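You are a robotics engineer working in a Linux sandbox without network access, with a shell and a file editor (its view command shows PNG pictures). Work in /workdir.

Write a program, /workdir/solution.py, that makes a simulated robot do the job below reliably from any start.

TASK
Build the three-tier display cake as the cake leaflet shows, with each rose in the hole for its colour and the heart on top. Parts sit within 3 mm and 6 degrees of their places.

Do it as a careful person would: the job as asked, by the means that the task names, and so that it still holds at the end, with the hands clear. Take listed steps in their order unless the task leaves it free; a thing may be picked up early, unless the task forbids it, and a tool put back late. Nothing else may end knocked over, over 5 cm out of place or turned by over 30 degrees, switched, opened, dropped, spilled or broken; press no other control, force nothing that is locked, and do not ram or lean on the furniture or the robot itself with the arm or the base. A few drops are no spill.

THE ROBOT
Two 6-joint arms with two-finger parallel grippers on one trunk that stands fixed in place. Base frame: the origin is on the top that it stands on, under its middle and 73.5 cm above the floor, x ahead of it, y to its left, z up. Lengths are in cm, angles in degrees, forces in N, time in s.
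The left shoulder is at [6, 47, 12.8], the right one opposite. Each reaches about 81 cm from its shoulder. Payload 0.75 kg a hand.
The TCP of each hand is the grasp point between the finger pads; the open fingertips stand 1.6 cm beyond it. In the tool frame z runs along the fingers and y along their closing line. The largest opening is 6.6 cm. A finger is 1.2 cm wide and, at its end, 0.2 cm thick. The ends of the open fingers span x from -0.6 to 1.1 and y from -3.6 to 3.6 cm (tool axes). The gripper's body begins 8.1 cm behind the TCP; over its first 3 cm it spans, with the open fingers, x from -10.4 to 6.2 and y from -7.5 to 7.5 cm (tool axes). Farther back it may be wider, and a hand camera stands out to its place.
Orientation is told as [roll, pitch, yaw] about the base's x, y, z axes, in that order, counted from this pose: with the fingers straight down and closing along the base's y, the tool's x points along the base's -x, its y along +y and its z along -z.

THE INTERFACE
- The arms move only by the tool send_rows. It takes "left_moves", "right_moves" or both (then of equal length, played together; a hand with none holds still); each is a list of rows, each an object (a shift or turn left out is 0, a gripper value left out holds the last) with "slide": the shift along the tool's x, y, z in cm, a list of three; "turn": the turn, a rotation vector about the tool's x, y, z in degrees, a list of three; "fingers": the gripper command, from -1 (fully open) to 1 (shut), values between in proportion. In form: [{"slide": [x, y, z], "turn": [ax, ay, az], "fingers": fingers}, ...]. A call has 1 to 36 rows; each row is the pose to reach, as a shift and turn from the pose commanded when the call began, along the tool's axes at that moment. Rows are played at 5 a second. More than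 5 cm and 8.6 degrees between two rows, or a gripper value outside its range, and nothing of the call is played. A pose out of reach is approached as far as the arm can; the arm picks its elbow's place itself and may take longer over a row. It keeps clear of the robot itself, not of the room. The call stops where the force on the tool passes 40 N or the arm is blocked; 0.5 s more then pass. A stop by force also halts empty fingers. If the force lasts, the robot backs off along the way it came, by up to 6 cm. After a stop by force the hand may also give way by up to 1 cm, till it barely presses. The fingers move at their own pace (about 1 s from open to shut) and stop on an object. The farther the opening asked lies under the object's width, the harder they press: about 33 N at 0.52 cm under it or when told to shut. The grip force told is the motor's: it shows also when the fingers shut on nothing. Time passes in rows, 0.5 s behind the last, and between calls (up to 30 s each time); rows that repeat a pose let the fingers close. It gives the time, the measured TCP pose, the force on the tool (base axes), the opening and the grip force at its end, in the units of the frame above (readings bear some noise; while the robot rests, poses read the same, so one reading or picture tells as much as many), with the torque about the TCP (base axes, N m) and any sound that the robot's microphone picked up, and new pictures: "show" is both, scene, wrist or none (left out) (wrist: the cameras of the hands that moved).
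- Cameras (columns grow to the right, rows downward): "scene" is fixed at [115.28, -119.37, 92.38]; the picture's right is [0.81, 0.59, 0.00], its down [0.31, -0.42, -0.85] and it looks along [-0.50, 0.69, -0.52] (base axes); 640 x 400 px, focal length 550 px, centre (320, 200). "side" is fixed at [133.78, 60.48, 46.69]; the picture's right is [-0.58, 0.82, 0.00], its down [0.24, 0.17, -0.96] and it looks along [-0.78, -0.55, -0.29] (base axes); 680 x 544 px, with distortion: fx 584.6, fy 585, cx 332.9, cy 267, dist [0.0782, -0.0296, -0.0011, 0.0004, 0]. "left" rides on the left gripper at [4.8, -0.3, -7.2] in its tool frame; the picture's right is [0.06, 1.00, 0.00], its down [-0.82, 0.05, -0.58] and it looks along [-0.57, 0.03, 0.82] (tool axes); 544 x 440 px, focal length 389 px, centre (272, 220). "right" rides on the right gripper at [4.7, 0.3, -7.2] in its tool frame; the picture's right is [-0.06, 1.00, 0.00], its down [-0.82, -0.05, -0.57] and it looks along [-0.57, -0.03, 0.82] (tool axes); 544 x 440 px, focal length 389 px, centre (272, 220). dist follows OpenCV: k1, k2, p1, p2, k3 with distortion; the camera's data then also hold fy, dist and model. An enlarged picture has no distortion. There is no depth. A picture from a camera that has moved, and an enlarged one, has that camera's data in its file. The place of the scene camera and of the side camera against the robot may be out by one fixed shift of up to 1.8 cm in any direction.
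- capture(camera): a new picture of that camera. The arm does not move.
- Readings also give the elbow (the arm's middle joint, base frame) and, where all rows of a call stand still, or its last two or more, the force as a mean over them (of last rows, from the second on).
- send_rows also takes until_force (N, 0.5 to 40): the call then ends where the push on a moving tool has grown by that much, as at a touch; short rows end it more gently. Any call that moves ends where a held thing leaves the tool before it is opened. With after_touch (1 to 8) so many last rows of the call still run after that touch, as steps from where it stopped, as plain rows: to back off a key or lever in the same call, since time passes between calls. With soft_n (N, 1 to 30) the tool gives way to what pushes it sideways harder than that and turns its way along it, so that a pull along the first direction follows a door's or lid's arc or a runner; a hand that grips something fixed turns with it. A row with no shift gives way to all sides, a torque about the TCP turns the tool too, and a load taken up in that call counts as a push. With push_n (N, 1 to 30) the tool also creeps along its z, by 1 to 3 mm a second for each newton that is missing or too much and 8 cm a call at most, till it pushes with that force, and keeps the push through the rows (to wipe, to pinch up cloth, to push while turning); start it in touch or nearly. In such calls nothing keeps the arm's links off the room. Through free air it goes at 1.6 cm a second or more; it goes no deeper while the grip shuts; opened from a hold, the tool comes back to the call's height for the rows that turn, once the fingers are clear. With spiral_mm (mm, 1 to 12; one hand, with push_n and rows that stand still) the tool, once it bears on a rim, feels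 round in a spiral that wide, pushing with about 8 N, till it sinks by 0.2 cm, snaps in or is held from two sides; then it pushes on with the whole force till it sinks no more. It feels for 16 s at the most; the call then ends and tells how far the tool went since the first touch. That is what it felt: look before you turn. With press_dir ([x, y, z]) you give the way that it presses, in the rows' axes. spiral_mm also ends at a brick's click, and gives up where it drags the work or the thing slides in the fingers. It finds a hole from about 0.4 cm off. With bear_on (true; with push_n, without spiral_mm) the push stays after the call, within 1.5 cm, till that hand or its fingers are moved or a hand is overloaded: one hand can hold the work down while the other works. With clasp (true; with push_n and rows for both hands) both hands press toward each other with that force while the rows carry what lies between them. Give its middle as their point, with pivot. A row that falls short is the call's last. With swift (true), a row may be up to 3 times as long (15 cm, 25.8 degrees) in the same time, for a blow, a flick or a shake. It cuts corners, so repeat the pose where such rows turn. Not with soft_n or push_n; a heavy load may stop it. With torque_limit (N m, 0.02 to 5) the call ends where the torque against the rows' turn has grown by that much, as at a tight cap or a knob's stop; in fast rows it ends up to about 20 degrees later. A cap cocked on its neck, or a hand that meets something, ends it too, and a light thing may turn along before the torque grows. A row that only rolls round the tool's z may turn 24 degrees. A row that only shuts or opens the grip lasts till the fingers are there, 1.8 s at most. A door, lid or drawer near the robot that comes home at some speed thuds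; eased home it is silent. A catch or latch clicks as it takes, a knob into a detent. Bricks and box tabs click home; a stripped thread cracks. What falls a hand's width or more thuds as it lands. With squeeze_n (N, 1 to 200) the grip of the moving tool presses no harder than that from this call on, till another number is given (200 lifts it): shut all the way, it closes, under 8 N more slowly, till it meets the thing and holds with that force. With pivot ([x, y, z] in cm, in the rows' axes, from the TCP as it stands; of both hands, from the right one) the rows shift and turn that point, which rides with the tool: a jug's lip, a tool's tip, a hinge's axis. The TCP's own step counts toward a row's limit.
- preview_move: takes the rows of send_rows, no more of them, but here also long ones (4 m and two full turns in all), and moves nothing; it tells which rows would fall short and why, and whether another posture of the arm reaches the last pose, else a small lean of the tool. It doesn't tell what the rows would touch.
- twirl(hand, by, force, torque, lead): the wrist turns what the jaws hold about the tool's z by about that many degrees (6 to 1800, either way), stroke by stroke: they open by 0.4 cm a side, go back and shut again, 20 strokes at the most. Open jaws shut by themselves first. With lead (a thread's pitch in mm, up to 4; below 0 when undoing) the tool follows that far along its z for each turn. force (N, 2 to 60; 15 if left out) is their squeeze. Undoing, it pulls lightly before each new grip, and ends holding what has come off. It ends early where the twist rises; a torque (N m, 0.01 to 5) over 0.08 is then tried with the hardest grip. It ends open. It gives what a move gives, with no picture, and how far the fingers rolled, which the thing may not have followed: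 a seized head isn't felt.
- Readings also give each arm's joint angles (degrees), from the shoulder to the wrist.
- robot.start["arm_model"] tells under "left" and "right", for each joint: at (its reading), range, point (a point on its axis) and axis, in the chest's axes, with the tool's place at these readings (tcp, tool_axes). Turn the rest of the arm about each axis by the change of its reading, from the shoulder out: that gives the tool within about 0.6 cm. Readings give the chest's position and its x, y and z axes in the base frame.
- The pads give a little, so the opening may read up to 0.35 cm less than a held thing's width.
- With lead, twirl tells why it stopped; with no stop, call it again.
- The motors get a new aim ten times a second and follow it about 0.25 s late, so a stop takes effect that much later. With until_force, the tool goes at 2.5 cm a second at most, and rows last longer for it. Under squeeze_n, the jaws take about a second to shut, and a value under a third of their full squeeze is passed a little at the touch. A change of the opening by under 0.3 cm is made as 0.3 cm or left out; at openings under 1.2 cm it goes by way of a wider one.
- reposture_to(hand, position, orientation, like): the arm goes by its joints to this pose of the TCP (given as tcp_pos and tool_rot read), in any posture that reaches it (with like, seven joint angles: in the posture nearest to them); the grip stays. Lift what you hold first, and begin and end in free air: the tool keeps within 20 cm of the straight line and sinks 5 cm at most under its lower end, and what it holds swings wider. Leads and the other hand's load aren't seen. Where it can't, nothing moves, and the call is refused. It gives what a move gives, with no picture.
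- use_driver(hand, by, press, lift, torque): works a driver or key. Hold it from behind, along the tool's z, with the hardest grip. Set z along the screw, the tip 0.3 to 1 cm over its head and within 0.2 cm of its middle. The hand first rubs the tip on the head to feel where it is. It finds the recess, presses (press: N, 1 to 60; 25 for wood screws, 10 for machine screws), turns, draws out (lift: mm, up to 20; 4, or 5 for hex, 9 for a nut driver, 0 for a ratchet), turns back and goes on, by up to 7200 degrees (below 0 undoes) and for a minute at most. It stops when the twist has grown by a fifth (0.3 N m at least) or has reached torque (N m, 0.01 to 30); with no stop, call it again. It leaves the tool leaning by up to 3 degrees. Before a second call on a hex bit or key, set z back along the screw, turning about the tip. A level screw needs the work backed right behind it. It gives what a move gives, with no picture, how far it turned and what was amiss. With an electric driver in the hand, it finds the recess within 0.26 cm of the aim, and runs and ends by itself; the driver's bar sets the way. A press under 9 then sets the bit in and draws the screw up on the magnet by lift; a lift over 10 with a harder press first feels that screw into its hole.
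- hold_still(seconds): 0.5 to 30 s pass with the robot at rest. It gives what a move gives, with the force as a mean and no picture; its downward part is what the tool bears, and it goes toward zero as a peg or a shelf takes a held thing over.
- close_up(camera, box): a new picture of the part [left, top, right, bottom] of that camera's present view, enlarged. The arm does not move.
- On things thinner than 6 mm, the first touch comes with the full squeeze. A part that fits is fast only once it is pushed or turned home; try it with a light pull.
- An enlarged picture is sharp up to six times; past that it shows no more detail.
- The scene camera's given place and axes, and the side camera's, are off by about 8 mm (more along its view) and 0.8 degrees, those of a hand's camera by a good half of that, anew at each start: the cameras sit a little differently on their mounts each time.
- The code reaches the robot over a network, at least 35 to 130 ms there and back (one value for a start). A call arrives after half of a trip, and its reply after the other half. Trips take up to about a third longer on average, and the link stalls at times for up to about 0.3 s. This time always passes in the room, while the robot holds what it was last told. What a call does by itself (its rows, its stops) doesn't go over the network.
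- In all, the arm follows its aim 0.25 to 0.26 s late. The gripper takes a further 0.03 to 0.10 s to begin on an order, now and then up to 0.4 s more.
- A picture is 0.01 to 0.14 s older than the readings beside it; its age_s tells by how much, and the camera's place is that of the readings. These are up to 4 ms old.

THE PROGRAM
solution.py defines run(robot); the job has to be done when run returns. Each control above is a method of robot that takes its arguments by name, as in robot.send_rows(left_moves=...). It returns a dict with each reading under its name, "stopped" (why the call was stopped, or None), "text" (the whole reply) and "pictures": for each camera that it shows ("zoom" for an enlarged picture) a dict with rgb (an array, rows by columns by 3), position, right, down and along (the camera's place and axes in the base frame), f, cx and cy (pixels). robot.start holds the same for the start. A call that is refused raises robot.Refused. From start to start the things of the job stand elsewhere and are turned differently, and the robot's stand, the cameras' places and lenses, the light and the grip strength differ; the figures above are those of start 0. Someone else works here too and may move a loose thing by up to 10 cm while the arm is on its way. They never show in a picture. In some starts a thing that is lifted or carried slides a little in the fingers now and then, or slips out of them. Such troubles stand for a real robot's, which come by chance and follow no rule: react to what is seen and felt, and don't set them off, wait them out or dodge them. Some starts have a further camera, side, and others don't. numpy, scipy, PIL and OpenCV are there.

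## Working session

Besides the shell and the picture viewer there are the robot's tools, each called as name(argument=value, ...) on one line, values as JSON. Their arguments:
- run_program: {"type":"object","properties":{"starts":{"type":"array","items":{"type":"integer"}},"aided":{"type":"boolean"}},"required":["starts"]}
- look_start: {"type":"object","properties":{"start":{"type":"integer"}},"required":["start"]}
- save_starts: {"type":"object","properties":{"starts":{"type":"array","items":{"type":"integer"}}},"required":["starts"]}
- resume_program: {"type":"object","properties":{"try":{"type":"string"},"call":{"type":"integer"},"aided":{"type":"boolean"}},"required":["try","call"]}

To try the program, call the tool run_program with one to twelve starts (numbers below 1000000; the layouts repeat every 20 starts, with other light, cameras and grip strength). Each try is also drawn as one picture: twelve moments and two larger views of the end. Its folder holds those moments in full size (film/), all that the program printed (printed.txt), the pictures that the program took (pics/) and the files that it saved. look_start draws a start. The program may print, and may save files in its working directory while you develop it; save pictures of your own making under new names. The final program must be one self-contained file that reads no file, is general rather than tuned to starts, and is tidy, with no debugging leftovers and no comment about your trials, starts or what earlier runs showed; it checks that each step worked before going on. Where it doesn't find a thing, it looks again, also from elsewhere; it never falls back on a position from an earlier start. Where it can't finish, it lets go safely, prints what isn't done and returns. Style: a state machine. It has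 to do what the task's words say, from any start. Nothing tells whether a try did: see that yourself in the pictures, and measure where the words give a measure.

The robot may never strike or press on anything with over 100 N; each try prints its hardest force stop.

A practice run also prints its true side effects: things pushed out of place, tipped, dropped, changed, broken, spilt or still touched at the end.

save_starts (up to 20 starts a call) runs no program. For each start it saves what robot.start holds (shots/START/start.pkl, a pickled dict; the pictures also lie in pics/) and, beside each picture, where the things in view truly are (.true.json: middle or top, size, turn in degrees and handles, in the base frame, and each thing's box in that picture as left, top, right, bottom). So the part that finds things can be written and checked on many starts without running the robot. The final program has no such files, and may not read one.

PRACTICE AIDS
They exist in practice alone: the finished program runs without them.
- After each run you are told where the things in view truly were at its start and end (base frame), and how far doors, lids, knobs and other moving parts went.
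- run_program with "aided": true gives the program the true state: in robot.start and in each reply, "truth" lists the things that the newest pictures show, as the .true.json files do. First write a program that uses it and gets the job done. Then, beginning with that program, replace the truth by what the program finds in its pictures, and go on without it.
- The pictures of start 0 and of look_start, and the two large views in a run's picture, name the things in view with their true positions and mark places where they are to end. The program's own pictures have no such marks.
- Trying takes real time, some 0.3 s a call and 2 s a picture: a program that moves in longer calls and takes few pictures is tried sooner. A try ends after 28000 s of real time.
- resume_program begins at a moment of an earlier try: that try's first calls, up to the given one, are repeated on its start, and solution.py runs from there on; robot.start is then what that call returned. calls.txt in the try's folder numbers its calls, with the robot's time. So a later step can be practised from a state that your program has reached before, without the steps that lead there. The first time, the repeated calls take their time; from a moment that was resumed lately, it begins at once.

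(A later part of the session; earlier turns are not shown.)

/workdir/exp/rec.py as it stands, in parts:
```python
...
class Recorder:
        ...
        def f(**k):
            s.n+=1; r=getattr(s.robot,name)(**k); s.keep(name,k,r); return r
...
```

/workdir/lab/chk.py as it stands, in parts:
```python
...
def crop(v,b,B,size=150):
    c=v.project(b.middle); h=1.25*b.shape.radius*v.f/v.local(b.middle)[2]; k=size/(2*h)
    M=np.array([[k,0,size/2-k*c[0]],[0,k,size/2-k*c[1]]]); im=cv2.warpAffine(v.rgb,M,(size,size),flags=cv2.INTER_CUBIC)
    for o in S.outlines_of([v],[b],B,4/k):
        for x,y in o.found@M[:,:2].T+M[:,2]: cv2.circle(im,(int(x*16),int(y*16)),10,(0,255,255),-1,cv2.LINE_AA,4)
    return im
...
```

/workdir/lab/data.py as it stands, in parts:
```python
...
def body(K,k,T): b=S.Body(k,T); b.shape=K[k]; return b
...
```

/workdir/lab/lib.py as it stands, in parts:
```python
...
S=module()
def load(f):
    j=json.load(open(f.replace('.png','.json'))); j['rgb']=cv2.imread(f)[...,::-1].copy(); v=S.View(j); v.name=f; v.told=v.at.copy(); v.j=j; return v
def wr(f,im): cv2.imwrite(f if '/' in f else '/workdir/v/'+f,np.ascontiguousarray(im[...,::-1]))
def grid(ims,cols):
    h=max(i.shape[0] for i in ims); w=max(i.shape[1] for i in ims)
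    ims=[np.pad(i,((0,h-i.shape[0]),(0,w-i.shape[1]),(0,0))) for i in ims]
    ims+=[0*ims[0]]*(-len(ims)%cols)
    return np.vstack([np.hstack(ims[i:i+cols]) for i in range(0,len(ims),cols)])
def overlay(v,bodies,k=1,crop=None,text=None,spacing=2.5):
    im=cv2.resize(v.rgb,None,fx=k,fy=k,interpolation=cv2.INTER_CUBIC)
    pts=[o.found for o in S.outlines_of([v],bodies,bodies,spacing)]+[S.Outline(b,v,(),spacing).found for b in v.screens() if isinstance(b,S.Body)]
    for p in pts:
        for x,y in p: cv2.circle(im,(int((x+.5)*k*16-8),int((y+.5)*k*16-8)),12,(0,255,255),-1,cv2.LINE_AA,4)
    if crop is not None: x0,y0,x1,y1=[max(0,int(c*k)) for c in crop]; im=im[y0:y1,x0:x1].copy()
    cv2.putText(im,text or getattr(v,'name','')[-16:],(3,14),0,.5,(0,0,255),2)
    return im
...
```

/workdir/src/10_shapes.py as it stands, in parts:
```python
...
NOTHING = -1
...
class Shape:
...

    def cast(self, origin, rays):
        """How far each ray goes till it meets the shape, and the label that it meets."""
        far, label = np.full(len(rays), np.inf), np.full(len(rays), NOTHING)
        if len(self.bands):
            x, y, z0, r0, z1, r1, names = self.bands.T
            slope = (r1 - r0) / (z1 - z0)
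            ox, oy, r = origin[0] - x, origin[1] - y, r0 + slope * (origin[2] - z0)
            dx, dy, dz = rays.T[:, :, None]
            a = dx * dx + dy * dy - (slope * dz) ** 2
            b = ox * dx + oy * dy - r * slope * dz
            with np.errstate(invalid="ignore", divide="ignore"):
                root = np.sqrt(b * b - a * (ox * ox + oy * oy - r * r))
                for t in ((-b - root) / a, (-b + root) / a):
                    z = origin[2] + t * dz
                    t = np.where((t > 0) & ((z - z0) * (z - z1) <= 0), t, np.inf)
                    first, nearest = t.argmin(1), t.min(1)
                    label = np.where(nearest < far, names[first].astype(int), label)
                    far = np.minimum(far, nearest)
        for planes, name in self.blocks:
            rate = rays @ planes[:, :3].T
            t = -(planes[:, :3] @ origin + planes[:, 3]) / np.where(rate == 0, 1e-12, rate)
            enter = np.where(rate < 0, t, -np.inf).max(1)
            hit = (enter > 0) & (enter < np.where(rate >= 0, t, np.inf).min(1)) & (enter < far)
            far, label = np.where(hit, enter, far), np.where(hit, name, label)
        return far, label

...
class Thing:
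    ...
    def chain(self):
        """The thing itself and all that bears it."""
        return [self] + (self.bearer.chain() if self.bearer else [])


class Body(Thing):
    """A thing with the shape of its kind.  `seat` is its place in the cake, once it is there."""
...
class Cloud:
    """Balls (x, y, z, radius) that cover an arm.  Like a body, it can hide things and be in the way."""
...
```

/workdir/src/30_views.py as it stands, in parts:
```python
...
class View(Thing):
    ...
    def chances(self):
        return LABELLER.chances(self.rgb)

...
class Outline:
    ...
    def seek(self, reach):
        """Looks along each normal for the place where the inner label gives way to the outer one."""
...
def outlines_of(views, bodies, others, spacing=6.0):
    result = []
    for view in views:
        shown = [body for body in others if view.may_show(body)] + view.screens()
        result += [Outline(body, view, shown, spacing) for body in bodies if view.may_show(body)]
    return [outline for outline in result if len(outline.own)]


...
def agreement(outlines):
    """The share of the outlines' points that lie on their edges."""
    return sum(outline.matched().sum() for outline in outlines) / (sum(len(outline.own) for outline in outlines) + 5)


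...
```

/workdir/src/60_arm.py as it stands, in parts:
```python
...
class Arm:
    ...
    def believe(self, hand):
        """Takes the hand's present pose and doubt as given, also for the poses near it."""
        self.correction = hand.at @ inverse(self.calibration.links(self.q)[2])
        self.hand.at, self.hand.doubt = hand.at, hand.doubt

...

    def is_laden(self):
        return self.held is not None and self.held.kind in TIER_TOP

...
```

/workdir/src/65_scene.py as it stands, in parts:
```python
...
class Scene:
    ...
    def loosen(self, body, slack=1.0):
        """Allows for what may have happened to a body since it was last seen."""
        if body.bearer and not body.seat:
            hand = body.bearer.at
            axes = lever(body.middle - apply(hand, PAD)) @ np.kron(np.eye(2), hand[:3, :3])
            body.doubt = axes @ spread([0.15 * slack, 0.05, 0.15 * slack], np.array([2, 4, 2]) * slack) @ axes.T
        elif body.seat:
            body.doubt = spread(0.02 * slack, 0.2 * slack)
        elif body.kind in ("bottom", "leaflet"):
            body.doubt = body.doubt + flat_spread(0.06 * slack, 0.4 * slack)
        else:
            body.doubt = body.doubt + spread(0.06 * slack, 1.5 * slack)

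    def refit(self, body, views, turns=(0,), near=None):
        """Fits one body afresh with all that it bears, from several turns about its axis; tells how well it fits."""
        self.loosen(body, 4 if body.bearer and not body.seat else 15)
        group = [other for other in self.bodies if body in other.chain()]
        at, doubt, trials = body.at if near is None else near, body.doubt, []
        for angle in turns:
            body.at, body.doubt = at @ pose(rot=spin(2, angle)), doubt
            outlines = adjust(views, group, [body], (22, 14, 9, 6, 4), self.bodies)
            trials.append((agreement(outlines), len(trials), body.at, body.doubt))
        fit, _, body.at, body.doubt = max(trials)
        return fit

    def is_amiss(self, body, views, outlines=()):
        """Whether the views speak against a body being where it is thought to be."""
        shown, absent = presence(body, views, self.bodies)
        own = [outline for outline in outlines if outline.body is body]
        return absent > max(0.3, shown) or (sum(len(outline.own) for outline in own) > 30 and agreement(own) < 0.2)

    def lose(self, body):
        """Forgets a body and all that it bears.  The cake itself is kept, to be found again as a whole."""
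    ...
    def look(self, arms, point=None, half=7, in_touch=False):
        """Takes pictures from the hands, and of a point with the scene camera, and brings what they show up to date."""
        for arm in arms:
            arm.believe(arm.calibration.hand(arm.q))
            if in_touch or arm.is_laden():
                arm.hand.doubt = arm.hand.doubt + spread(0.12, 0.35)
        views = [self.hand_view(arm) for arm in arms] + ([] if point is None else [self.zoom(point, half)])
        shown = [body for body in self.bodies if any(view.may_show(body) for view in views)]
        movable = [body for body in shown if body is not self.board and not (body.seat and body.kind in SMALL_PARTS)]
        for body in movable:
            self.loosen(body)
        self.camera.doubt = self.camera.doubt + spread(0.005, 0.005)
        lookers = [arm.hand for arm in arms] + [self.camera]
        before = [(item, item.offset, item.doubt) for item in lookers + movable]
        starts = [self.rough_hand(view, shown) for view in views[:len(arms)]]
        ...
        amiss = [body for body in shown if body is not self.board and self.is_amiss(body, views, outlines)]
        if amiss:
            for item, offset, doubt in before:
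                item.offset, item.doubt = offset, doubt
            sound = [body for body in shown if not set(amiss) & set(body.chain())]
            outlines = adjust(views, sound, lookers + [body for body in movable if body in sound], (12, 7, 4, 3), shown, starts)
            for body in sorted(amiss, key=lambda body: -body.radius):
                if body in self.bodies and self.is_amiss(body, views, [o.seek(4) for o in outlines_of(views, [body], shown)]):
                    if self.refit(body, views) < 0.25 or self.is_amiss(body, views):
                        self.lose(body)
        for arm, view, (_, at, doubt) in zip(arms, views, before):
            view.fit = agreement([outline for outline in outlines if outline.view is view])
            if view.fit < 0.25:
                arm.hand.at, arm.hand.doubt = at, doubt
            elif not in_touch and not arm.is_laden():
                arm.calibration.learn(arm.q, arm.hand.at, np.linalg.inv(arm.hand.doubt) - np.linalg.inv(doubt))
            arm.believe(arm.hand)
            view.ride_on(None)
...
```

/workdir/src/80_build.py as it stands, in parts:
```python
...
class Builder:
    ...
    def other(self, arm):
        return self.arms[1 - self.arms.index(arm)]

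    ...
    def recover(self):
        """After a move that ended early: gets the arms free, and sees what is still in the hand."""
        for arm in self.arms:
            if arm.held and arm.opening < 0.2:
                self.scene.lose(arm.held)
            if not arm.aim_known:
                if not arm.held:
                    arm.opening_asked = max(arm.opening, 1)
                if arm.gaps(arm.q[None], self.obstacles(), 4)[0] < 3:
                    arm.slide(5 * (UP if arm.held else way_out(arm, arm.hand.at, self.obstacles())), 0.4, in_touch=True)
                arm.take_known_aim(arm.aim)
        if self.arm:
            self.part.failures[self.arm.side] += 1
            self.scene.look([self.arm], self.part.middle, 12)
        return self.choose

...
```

```bash
cd /workdir && cat > lab/see.py <<'E'
# usage: see.py run n1 n2 ... [k=zoom] [cols=] [net=1] [raw=1]
from lib import *
def files(run):
    L=pickle.load(open(run+'/log.pkl','rb')); fs=[f for f in sorted(glob.glob(run+'/pics/*.png'),key=lambda f:int(os.path.basename(f).split('_')[0])) if not os.path.basename(f).startswith('000')]
    ns=[(d['n'],c) for d in L if d['n']>0 for c in d['pictures']]
    fs=fs[len(fs)-len(ns):] if len(fs)>len(ns) else fs
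    assert all(f.endswith(c+'.png') for f,(n,c) in zip(fs,ns)),(len(fs),len(ns))
    return {n:f for f,(n,c) in zip(fs,ns)}
def view_of(k,f):
    v=load(f); v.at=k['at']; v.riders=k['riders']; v.obstacles=[S.Cloud(c) for c in k['clouds']]+[S.Body(*x) for x in k['fingers']]
    B=[S.Body(x[0],x[1]) for x in k['bodies']]
    for b,x in zip(B,k['bodies']): b.key,b.state=x[2],x[3]
    return v,B
PAL=np.array([[60,60,60],[120,80,160],[150,150,90],[0,0,0],[255,255,255],[255,150,200],[200,200,100],[0,120,0],[0,255,0],[0,90,90],[150,0,0],[160,80,110],[140,140,0],[0,200,255],[0,100,255],[0,255,200],[255,0,0],[255,120,180],[255,255,0],[0,160,60],[255,0,255],[255,140,0],[40,40,140],[190,170,140]],np.uint8)
def netpic(v): return cv2.resize((v.chances@PAL).astype(np.uint8),None,fx=2,fy=2)
def rundir(r): return r if '/' in r else sorted(glob.glob('/workdir/runs/%s*'%r))[-1]
if __name__=='__main__':
    run=rundir(sys.argv[1]); o=dict(a.split('=') for a in sys.argv[2:] if '=' in a); F=files(run); K={k['n']:k for k in pickle.load(open(run+'/looks.pkl','rb'))}; ims=[]
    for n in [int(a) for a in sys.argv[2:] if '=' not in a]:
        if n in K: v,B=view_of(K[n],F[n])
        else: v,B=load(F[n]),[]
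        k=float(o.get('k',1)); crop=eval(o['crop']) if 'crop' in o else None
        if 'raw' in o: v.riders=[]; v.obstacles=[]; B=[]
        ims.append(overlay(v,B,k,crop,str(n),spacing=float(o.get('sp',4))))
        if 'net' in o:
            im=cv2.resize(netpic(v),None,fx=k,fy=k)
            if crop: im=im[int(crop[1]*k):int(crop[3]*k),int(crop[0]*k):int(crop[2]*k)]
            ims.append(im)
    wr('a.png',grid(ims,int(o.get('cols',2))))
E
python3 lab/see.py 013_start8 55 77 80 107 net=1 cols=4 k=.75
```

```text
(no output)
```

View /workdir/v/a.png

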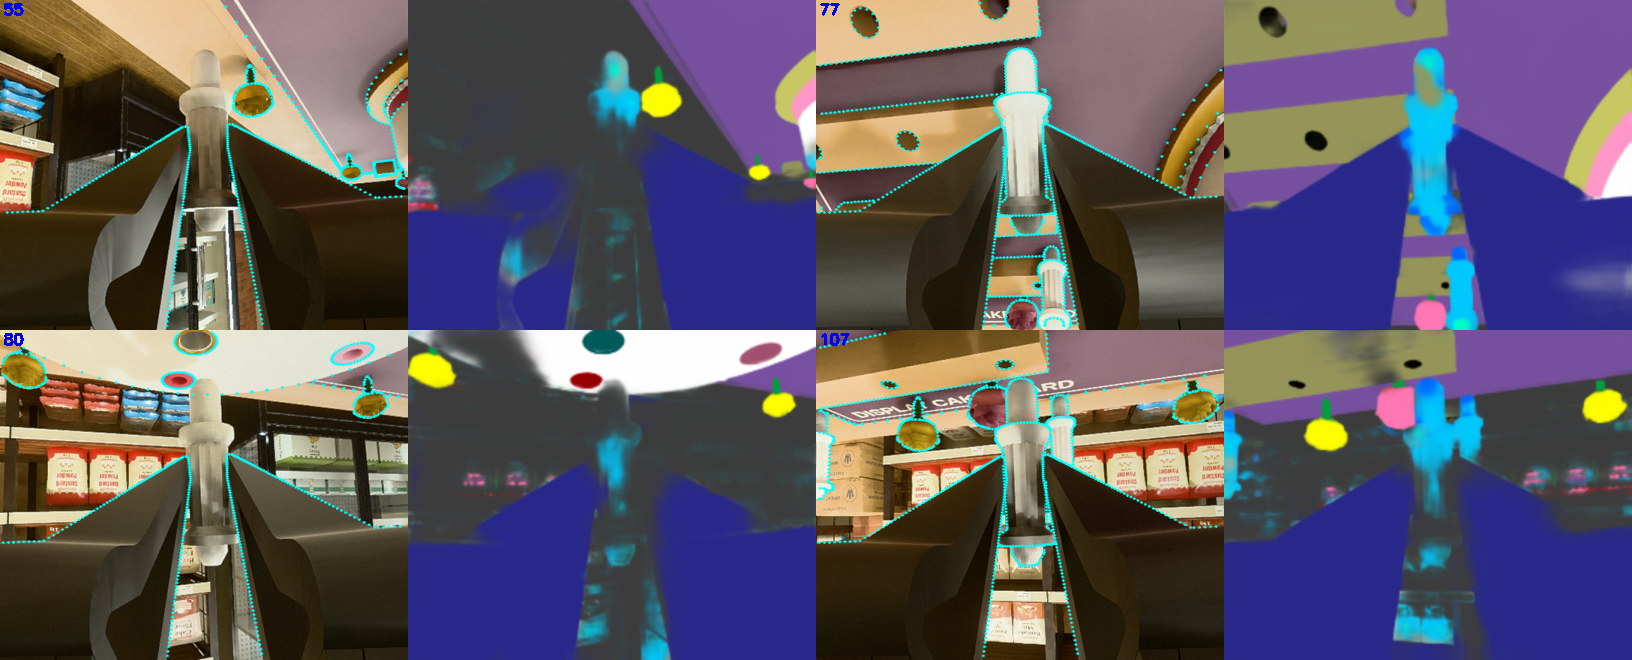

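```bash
cd /workdir && python3 - <<'E'
import re
f='src/65_scene.py'; s=open(f).read()
s=s.replace('''        self.loosen(body, 4 if body.bearer and not body.seat else 15)
        group = [other for other in self.bodies if body in other.chain()]
        at, doubt, trials = body.at if near is None else near, body.doubt, []
''','''        group = [other for other in self.bodies if body in other.chain()]
        trials = [(agreement([outline.seek(4) for outline in outlines_of(views, group, self.bodies)]) + 0.05, -1, body.at, body.doubt)]
        self.loosen(body, 4 if body.is_held() else 15)
        at, doubt = body.at if near is None else near, body.doubt
''')
s=s.replace('''        if body.bearer and not body.seat:
            hand = body.bearer.at''','''        if body.is_held():
            hand = body.bearer.at''')
s=s.replace('''                    if self.refit(body, views) < 0.25 or self.is_amiss(body, views):
                        self.lose(body)''','''                    if (self.refit(body, views) < 0.3 or self.is_amiss(body, views)) and not body.is_held():
                        self.lose(body)''')
s=s.replace('''        for arm in arms:
            arm.believe(arm.calibration.hand(arm.q))
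''','''        for arm in arms:
            arm.believe(arm.calibration.hand(arm.q))
            if arm.held and arm.is_shut():
                self.lose(arm.held)
''')
open(f,'w').write(s)
f='src/10_shapes.py'; s=open(f).read()
s=s.replace('''    def cast(self, origin, rays):
        far, label = np.full(len(rays), np.inf), np.full(len(rays), NOTHING)
        to_middle''','''    def is_held(self):
        return bool(self.bearer and not self.seat)

    def cast(self, origin, rays):
        far, label = np.full(len(rays), np.inf), np.full(len(rays), NOTHING)
        to_middle''')
open(f,'w').write(s)
f='src/60_arm.py'; s=open(f).read()
s=s.replace('''    def is_laden(self):''','''    def is_shut(self):
        return self.opening < 0.15

    def is_laden(self):''')
open(f,'w').write(s)
f='src/80_build.py'; s=open(f).read()
s=s.replace("if arm.held and arm.opening < 0.2:","if arm.held and arm.is_shut():")
open(f,'w').write(s)
E
cat mk.sh; ./mk.sh 9 12; grep RESUME runs/013_start9/trace.txt
```

```text
#!/bin/bash
# mk.sh final | mk.sh [seated transfers]
cd /workdir
if [ "$1" = final ]; then cat src/*.py > solution.py; else
( cat src/*.py; echo "LIMIT=dict(seated=${1:-99},transfers=${2:-60}); STATE_NAMES='prepare survey choose approach take lift carry align insert release withdraw recover verify finish nudge inspect press'.split()"; cat exp/dev.py ) > solution.py; fi
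python3 -c "import ast;ast.parse(open('solution.py').read())"
[44 t80 cpu28] choose RESUME 44
[62 t108 cpu35] choose RESUME 62
[115 t210 cpu60] choose RESUME 115
[150 t269 cpu71] choose RESUME 150
```

run_program(starts=[8,9], aided=true)

```text
start 8: the program ran to its end; ended at 448 s after 275 calls; force stops 2, the hardest at 41 N; side effects: dc pillar2 is still touched; picture: runs/014_start8/film.png
truly, at the start (base frame, cm): bottom tier middle [47.4, -5.1, 4.1], turned 32.0 degrees; pillar middle [60.1, -40.1, 4.5], turned 121.0 degrees; pillar middle [63.2, -22.3, 4.5], turned -167.0 degrees; pillar middle [40.4, -22.8, 4.0], turned -73.0 degrees; pillar middle [31.6, -24.1, 4.5], turned 18.0 degrees; pillar middle [53.1, -22.8, 4.5], turned 117.0 degrees; red rose middle [49.7, -41.1, 1.8], turned 10.0 degrees; red rose middle [42.9, -40.2, 3.0], turned -164.0 degrees; middle tier middle [38.5, 17.5, 4.9], turned 90.0 degrees; red rose middle [45.1, 27.8, 3.0], turned 145.0 degrees; pink rose middle [57.5, -25.5, 3.0], turned 164.0 degrees; pink rose middle [30.1, -28.7, 1.8], turned 164.0 degrees; pillar middle [36.3, -39.6, 4.5], turned -63.0 degrees; pink rose middle [53.4, 34.0, 3.0], turned 109.0 degrees; yellow rose middle [60.3, -31.8, 3.0], turned -96.0 degrees; yellow rose middle [64.8, -13.3, 1.8], turned -86.0 degrees
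truly, at the end (base frame, cm): bottom tier middle [47.9, -4.3, 4.1], turned 35.0 degrees; pillar middle [60.1, -40.1, 4.5], turned 121.0 degrees; pillar middle [63.2, -22.3, 4.5], turned -167.0 degrees; pillar middle [56.5, -16.8, 2.2], turned -30.0 degrees; pillar middle [31.6, -24.1, 4.5], turned 18.0 degrees; pillar middle [52.4, -3.8, 8.5], turned -160.0 degrees; red rose middle [49.7, -41.1, 1.8], turned 10.0 degrees; red rose middle [42.9, -40.2, 3.0], turned -164.0 degrees; middle tier middle [38.5, 17.5, 4.9], turned 90.0 degrees; red rose middle [45.1, 27.8, 3.0], turned 145.0 degrees; pink rose middle [57.5, -25.5, 3.0], turned 164.0 degrees; pink rose middle [30.1, -28.7, 1.8], turned 164.0 degrees; pillar middle [34.0, -55.5, 27.2], turned 77.0 degrees; pink rose middle [53.4, 34.0, 3.0], turned 109.0 degrees; yellow rose middle [60.3, -31.8, 3.0], turned -96.0 degrees; yellow rose middle [64.8, -13.3, 1.8], turned -86.0 degrees
seated 0 visits {'survey': 8, 'approach': 3, 'recover': 4} calls 275 cpu 91 MB 375

start 9: the program ran to its end; ended at 245 s after 171 calls; force stops 0; side effects: dc pillar5 is still touched; picture: runs/014_start9/film.png
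truly, at the start (base frame, cm): bottom tier middle [42.5, 2.5, 4.1], turned 90.0 degrees; pillar middle [32.2, -22.9, 4.5], turned -6.0 degrees; pillar middle [40.4, -19.7, 4.0], turned -101.0 degrees; pillar middle [32.7, -16.2, 4.5], turned -172.0 degrees; pillar middle [42.0, -35.3, 4.5], turned -88.0 degrees; pillar middle [31.9, -10.8, 4.5], turned -136.0 degrees; red rose middle [63.0, -11.1, 3.0], turned 20.0 degrees; red rose middle [59.8, -35.3, 3.0], turned 8.0 degrees; middle tier middle [40.7, 23.4, 4.9], turned 47.0 degrees; red rose middle [57.1, 19.6, 3.0], turned -136.0 degrees; pink rose middle [33.9, -35.1, 3.0], turned -137.0 degrees; pink rose middle [47.6, -35.4, 3.0], turned -130.0 degrees; pillar middle [51.1, -22.4, 4.5], turned -4.0 degrees; pink rose middle [61.3, 7.3, 3.0], turned 16.0 degrees; yellow rose middle [56.9, 10.3, 3.0], turned -95.0 degrees; yellow rose middle [62.2, -25.3, 3.0], turned 140.0 degrees
truly, at the end (base frame, cm): bottom tier middle [42.5, 2.5, 4.1], turned 90.0 degrees; pillar middle [32.2, -22.9, 4.5], turned -6.0 degrees; pillar middle [40.4, -19.7, 4.0], turned -101.0 degrees; pillar middle [44.8, -1.5, 8.5], turned 127.0 degrees; pillar middle [42.0, -35.3, 4.5], turned -88.0 degrees; pillar middle [31.9, 55.9, 26.9], turned -18.0 degrees; red rose middle [63.0, -11.1, 3.0], turned 20.0 degrees; red rose middle [59.8, -35.3, 3.0], turned 8.0 degrees; middle tier middle [40.7, 23.4, 4.9], turned 47.0 degrees; red rose middle [57.1, 19.6, 3.0], turned -136.0 degrees; pink rose middle [33.9, -35.1, 3.0], turned -137.0 degrees; pink rose middle [47.6, -35.4, 3.0], turned -130.0 degrees; pillar middle [51.1, -22.4, 4.5], turned -4.0 degrees; pink rose middle [61.3, 7.3, 3.0], turned 16.0 degrees; yellow rose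 middle [56.9, 10.3, 3.0], turned -95.0 degrees; yellow rose middle [62.2, -25.3, 3.0], turned 140.0 degrees
seated 0 visits {'survey': 2, 'approach': 2, 'recover': 0} calls 171 cpu 56 MB 374
```

```bash
cd /workdir && sed -n '/choose RESUME/,$p' runs/014_start9/trace.txt | cut -c1-230 | head -90
```

```text
[44 t79 cpu27] choose RESUME 44
The right arm takes a pillar to the cake.
[44 t79 cpu30] approach pillar [ 34.06 -18.09   4.5 ] axis [0.01 0.   1.  ] tool z [-0.69 -0.03 -0.72] y [ 0.04 -1.    0.  ] -> [46.19 -3.38  5.25]
   look [46, 47] r fit 0.36 hand 0.10/0.4 | part a 0.37 d[ 0.16  0.04 -0.1 ] 2
[47 t87 cpu31] take
   look [50, 51] r fit 0.33 hand 0.05/0.1 | part a 0.33 d[-0.06 -0.02 -0.02] 1
[54 t98 cpu31] lift
   look [56, 57] r fit 0.41 hand 0.03/0.1 | part a 0.02 d[-0.02  0.04 -0.01] 0 | in hand [ 0.15 -0.01  0.02 -0.08  0.53  0.07] w 1.45
[57 t100 cpu32] carry
   look [59, 60] r fit 0.60 hand 0.05/0.1 | part a 0.02 d[0.03 0.01 0.06] 0 | to target [ 0.21 -0.01  3.9 ] tilt 0.6
[60 t106 cpu33] align
   look [67, 68] r fit 0.60 hand 0.04/0.1 | part a 0.03 d[-0.   -0.02  0.01] 0 | to target [-0.04 -0.02  2.36] tilt 0.6
[68 t114 cpu34] insert
   look [70, 71] r fit 0.57 hand 0.04/0.1 | part a 0.04 d[ 0.02 -0.    0.01] 0 | to target [0.08 0.06 1.55] tilt 1.3
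The pillar doesn't go in.
[72 t121 cpu35] carry
   look [74, 75] r fit 0.63 hand 0.03/0.1 | part a 0.01 d[-0.04  0.01 -0.01] 0 | to target [0.04 0.08 3.36] tilt 0.2
[75 t122 cpu36] align
   look [80, 81] r fit 0.61 hand 0.03/0.1 | part a 0.01 d[ 0.01 -0.01 -0.02] 0 | to target [-0.01  0.03  2.24] tilt 0.5
[81 t128 cpu36] insert
   look [83, 84] r fit 0.58 hand 0.03/0.1 | part a 0.01 d[-0.01 -0.01  0.  ] 0 | to target [-0.08  0.06  1.38] tilt 0.1
   look [86, 87] r fit 0.49 hand 0.05/0.0 | part a 0.02 d[ 0.01 -0.02  0.01] 0 | to target [-0.08  0.07  0.42] tilt 0.1
[87 t134 cpu38] release
[88 t138 cpu38] withdraw
The top tier is not where it was.
   look [90, 91] r fit 0.51 hand 0.03/0.1 | part a 0.24 d[-0.06 -0.13 -0.29] 3 | to place [-0.13 -0.07  0.13] tilt 2.9
The pillar sits in its place.
[91 t140 cpu39] choose
[91 t140 cpu39] survey
   look [92]
   look [95] l fit 0.62 hand 0.05/0.2
   look [97] l fit 0.69 hand 0.05/0.1
Not found: nothing
[98 t154 cpu41] choose RESUME 98
The left arm takes a pillar to the cake.
[98 t154 cpu42] approach pillar [ 33.3  -12.59   4.42] axis [ 0.   -0.01  1.  ] tool z [-0.19 -0.41 -0.89] y [ 0.91 -0.41 -0.  ] -> [46.18  4.49  5.25]
   look [100, 101] l fit 0.49 hand 0.09/0.2 | part a 0.49 d[ 0.03 -0.11  0.05] 1
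[101 t158 cpu43] take
   look [103, 104] l fit 0.44 hand 0.10/0.1 | part a 0.50 d[ 0.01 -0.   -0.  ] 4
[109 t171 cpu43] lift
   look [112, 113] l fit 0.63 hand 0.02/0.0 | part a 0.13 d[-0.25  0.07  0.14] 5 | in hand [ 0.09  0.12 -0.3   2.27 -4.74 -0.23] w 1.42
[113 t174 cpu44] carry
The pillar is not where it was.
   look [115, 116] l fit 0.55 hand 0.08/0.1 | part a 0.13 d[ 0.17  0.25 -0.13] 12 | to target [0.04 0.15 3.53] tilt 6.3
[116 t179 cpu45] align
   look [121, 122] l fit 0.64 hand 0.04/0.2 | part a 0.11 d[-0.03  0.02  0.01] 0 | to target [-0.04  0.02  2.22] tilt 1.0
[122 t186 cpu46] insert
   look [124, 125] l fit 0.61 hand 0.06/0.1 | part a 0.10 d[ 0.02 -0.   -0.02] 0 | to target [ 0.12 -0.12  1.79] tilt 1.4
The pillar doesn't go in.
[126 t192 cpu47] carry
   look [128, 129] l fit 0.64 hand 0.03/0.1 | part a 0.15 d[-0.03 -0.02  0.03] 0 | to target [-0.14  0.07  3.42] tilt 0.3
[129 t193 cpu48] align
   look [134, 135] l fit 0.60 hand 0.03/0.1 | part a 0.12 d[0.   0.02 0.01] 0 | to target [0.01 0.03 2.11] tilt 0.2
[135 t200 cpu49] insert
   look [137, 138] l fit 0.56 hand 0.04/0.0 | part a 0.09 d[ 0.01 -0.   -0.04] 0 | to target [ 0.03 -0.05  1.76] tilt 0.4
The pillar doesn't go in.
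[139 t206 cpu50] carry
   look [141, 142] l fit 0.67 hand 0.02/0.1 | part a 0.13 d[-0.02 -0.01  0.04] 0 | to target [-0.04  0.03  3.47] tilt 0.4
[142 t207 cpu51] align
   look [152, 153] l fit 0.58 hand 0.03/0.0 | part a 0.08 d[ 0.01  0.01 -0.02] 0 | to target [ 0.   -0.01  2.19] tilt 0.8
[153 t219 cpu52] insert
The pillar is not where it was.
   look [155, 156] l fit 0.67 hand 0.02/0.1 | part a 0.08 d[-0.01 -0.01 -0.01] 0 | to target [ 0.08 -0.09  1.76] tilt 0.1
The pillar doesn't go in.
[157 t225 cpu53] carry
   look [159, 160] l fit 0.70 hand 0.04/0.1 | part a 0.12 d[ 0.    0.03 -0.01] 0 | to target [ 0.07 -0.03  3.33] tilt 0.4
[160 t226 cpu53] align
   look [164, 165] l fit 0.70 hand 0.05/0.1 | part a 0.09 d[ 0.01  0.01 -0.  ] 0 | to target [0.01 0.04 2.26] tilt 1.3
[165 t231 cpu54] insert
   look [167, 168] l fit 0.68 hand 0.02/0.1 | part a 0.08 d[ 0.01 -0.04  0.02] 0 | to target [ 0.04 -0.14  1.74] tilt 0.5
The pillar doesn't go in.
[169 t237 cpu55] carry
[169 t237 cpu55] finish
Not in place: 1 x middle tier, 1 x top tier, 6 x pillar, 3 x red rose, 3 x pink rose, 3 x yellow rose, 1 x heart
```

```bash
cd /workdir && python3 lab/see.py 014_start9 67 68 70 86 90 91 115 124 125 cols=3
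```

```text
(no output)
```

View /workdir/v/a.png

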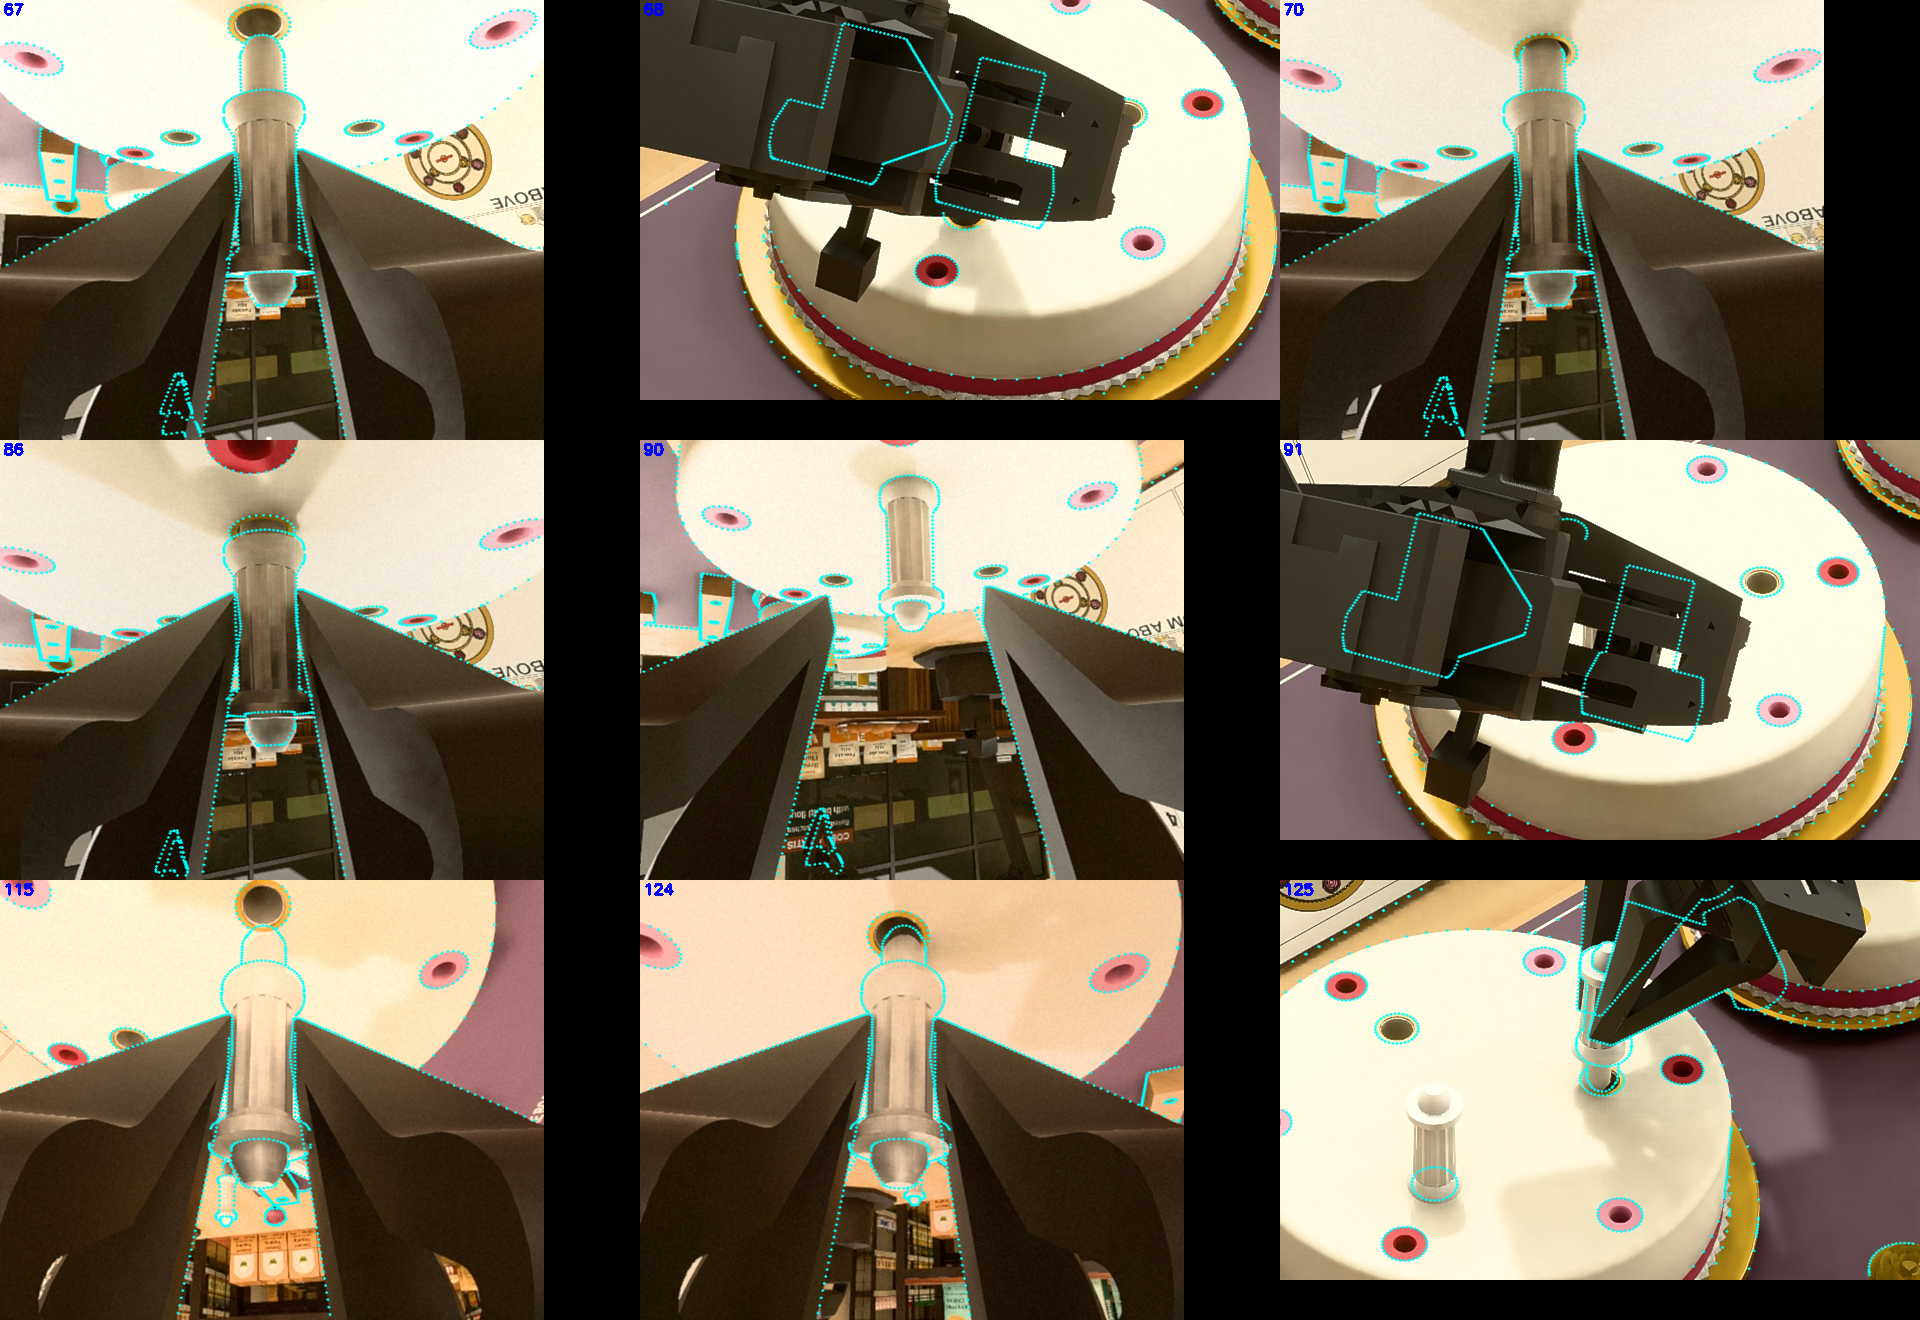

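```bash
cd /workdir && sed -n '/choose RESUME/,$p' runs/014_start8/trace.txt | cut -c1-260 | grep -v "^   look \[[0-9]*\]" | head -90
```

```text
[44 t78 cpu27] choose RESUME 44
The right arm takes a pillar to the cake.
[44 t78 cpu29] approach pillar [ 52.66 -21.53   4.54] axis [-0.    0.01  1.  ] tool z [ 0.45  0.62 -0.65] y [-0.81  0.59 -0.  ] -> [51.57 -3.64  5.28]
   look [46, 47] r fit 0.57 hand 0.07/0.3 | part a 0.60 d[-0.01  0.03 -0.01] 0
[47 t86 cpu30] take
   look [49, 50] r fit 0.54 hand 0.02/0.2 | part a 0.50 d[-0.01 -0.   -0.02] 0
[53 t95 cpu31] lift
   look [55, 56] r fit 0.41 hand 0.01/0.2 | part a 0.39 d[ 0.17 -0.03  0.02] 0 | in hand [ 0.05  0.02  0.07 -0.57 -0.13 -0.64] w 1.40
[56 t98 cpu31] carry
   look [58, 59] r fit 0.56 hand 0.10/0.2 | part a 0.15 d[0.08 0.06 0.02] 0 | to target [-0.19  0.07  3.36] tilt 0.4
[59 t103 cpu32] align
   look [66, 67] r fit 0.52 hand 0.05/0.2 | part a 0.12 d[-0.01 -0.04 -0.02] 0 | to target [ 0.03 -0.06  2.41] tilt 0.9
[67 t111 cpu33] insert
The middle tier is not where it was.
   look [69, 70] r fit 0.45 hand 0.07/0.2 | part a 0.06 d[-0.02  0.05  0.  ] 0 | to target [0.06 0.05 1.21] tilt 1.3
   look [72, 73] r fit 0.25 hand 0.00/0.0 | part a 0.09 d[-0.01 -0.05  0.  ] 0 | to target [-0.01 -0.02  0.15] tilt 0.2
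[73 t117 cpu35] release
[74 t120 cpu35] withdraw
The pillar is not where it was.
   look [76, 77] r fit 0.39 hand 0.03/0.2
The pillar does not sit in its place.
[77 t123 cpu36] choose
[77 t123 cpu36] survey
Not found: pillar, red rose, red rose
[94 t156 cpu43] choose RESUME 94
The right arm takes a pillar to the cake.
[94 t156 cpu43] approach pillar [ 39.97 -21.45   4.05] axis [ 0.82 -0.02  0.57] tool z [-0.1  -0.08 -0.99] y [ 0.08  0.99 -0.08] -> [51.56 -3.63  5.26]
   look [96, 97] r fit 0.78 hand 0.04/0.1 | part a 0.64 d[ 0.01 -0.01 -0.04] 1
[97 t158 cpu44] take
   look [99, 100] r fit 0.72 hand 0.03/0.2 | part a 0.59 d[-0.    0.01  0.01] 0
[104 t169 cpu44] lift
   look [106, 107] r fit 0.63 hand 0.03/0.2 | part a 0.42 d[-0.01  0.05 -0.  ] 1 | in hand [ 0.12 -0.01 -0.03  0.71  0.08  0.22] w 1.40
[107 t171 cpu45] carry
   look [109, 110] r fit 0.55 hand 0.02/0.1 | part a 0.14 d[-0.22  0.09 -0.09] 5 | to target [ 0.2  -0.9   4.12] tilt 4.0
[110 t176 cpu46] align
   look [121, 122] r fit 0.52 hand 0.13/0.2 | part a 0.16 d[-0.73  0.08  0.81] 11 | to target [-0.11 -0.7   4.23] tilt 10.4
   STOP 125 time_s: 198.3 | left_tcp_pos: [34.32, 52.71, 28.24] | left_tool_rot: [-0.3, 0.8, 12.6] | left_ft_force: [0.4, 0.4, 0.4] | left_moment: [-0.01, 0.01, 0.0] | left_gripper_width: 6.59 | left_gripper_force: 0.1 | left_joint angles: [-11.6, -12.0, 0.0, 
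In state align: the right arm was stopped: stopped in row 4 (right hand): the arm was blocked; the commanded pose is now the measured one
[125 t198 cpu47] recover
   look [128, 129] r fit 0.27 hand 0.03/0.1 | part a 0.03 d[-0.01  0.07 -0.07] 0 | to target [-5.12  4.67  5.52] tilt 3.9
[129 t201 cpu48] choose
[129 t201 cpu48] carry
The middle tier is not where it was.
The top tier is not where it was.
The red rose is not where it was.
   look [133, 134] r fit 0.49 hand 0.05/0.1 | part a 0.03 d[-0.01 -0.   -0.02] 0 | to target [0.21 0.2  5.58] tilt 1.9
[134 t215 cpu49] align
   STOP 141 time_s: 229.5 | left_tcp_pos: [34.33, 52.71, 28.24] | left_tool_rot: [-0.3, 0.8, 12.6] | left_ft_force: [0.4, 0.6, 0.1] | left_moment: [0.0, 0.01, -0.02] | left_gripper_width: 6.59 | left_gripper_force: 0.0 | left_joint angles: [-11.6, -12.0, 0.0, 
In state align: the right arm was stopped: stopped in row 6 (right hand): the force on the tool passed its limit at 41 N (the readings are from after the stop); the commanded pose is now the measured one
[141 t229 cpu49] recover
   look [143, 144] r fit 0.36 hand 0.11/0.2 | part a 0.21 d[ 0.31 -1.22  0.52] 26 | to target [ 1.05 -1.3   5.32] tilt 23.5
[144 t230 cpu50] choose
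[144 t230 cpu50] survey
The pillar is not where it was.
The pillar is not where it was.
Not found: pillar, pillar, pillar, red rose, red rose
[161 t259 cpu59] choose
[161 t259 cpu59] survey
Not found: pillar
[163 t259 cpu62] choose
[163 t259 cpu62] carry
   look [168, 169] r fit 0.49 hand 0.34/0.2 | part a 0.56 d[-0.4  -0.01 -0.25] 5 | to target [-0.36 -0.01  1.88] tilt 4.6
[169 t283 cpu62] align
   look [175, 176] r fit 0.40 hand 0.01/0.0 | part a 0.43 d[ 0.33 -0.06  0.04] 1 | to target [ 0.39 -0.07  0.53] tilt 2.5
   look [178, 179] r fit 0.41 hand 0.03/0.0 | part a 0.42 d[-0.   -0.02  0.03] 0 | to target [-0.07 -0.08  0.65] tilt 2.0
[179 t292 cpu63] insert
   look [181, 182] r fit 0.40 hand 0.19/0.1 | part a 0.42 d[ 0.12 -0.12  0.03] 0 | to target [ 0.2  -0.28  0.14] tilt 1.8
[182 t295 cpu64] release
[183 t298 cpu64] withdraw
The pillar is not where it was.
   look [185, 186] r fit 0.16 hand 0.00/0.0
[186 t300 cpu65] choose
[186 t300 cpu65] survey
Not found: pillar, pillar
[188 t306 cpu68] choose RESUME 188
The right arm takes a pillar to the cake.
[188 t306 cpu68] approach pillar [ 35.8  -38.37   4.46] axis [0.01 0.01 1.  ] tool z [-0.28 -0.72 -0.63] y [ 0.94 -0.35 -0.01] -> [51.78 -3.02  5.26]
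   look [191, 192] r fit 0.30 hand 0.05/0.0 | part a 0.41 d[ 0.   -0.11 -0.  ] 1
[192 t313 cpu69] take
   look [194, 195] r fit 0.22 hand 0.00/0.0 | part a 0.28 d[-0.06 -0.08 -0.  ] 4
[198 t322 cpu69] lift
   look [200, 201] r fit 0.00 hand 0.00/0.0 | part a 0.21 d[-0.    0.12  0.02] 2 | in hand [ 0.04 -0.01  0.03  0.76  1.13  1.1 ] w 1.40
[201 t324 cpu70] carry
The pillar is not where it was.
   look [204, 205] r fit 0.37 hand 0.05/0.1 | part a 0.14 d[-0.21  0.2   0.04] 7 | to target [ 0.19 -0.83  4.16] tilt 2.7
[205 t332 cpu71] align
   look [216, 217] r fit 0.44 hand 0.15/0.2 | part a 0.17 d[-0.97  0.07  0.84] 17 | to target [-0.02 -0.79  4.17] tilt 15.3
   STOP 221 time_s: 356.8 | left_tcp_pos: [34.09, 52.63, 28.02] | left_tool_rot: [-0.3, 1.2, 12.7] | left_ft_force: [0.2, -0.9, -0.1] | left_moment: [-0.02, 0.02, 0.03] | left_gripper_width: 6.59 | left_gripper_force: 0.0 | left_joint angles: [-11.5, -12.2, 0.
In state align: the right arm was stopped: stopped in row 4 (right hand): the arm was blocked (hand on something outside); the commanded pose is now the measured one
[221 t356 cpu72] recover
```

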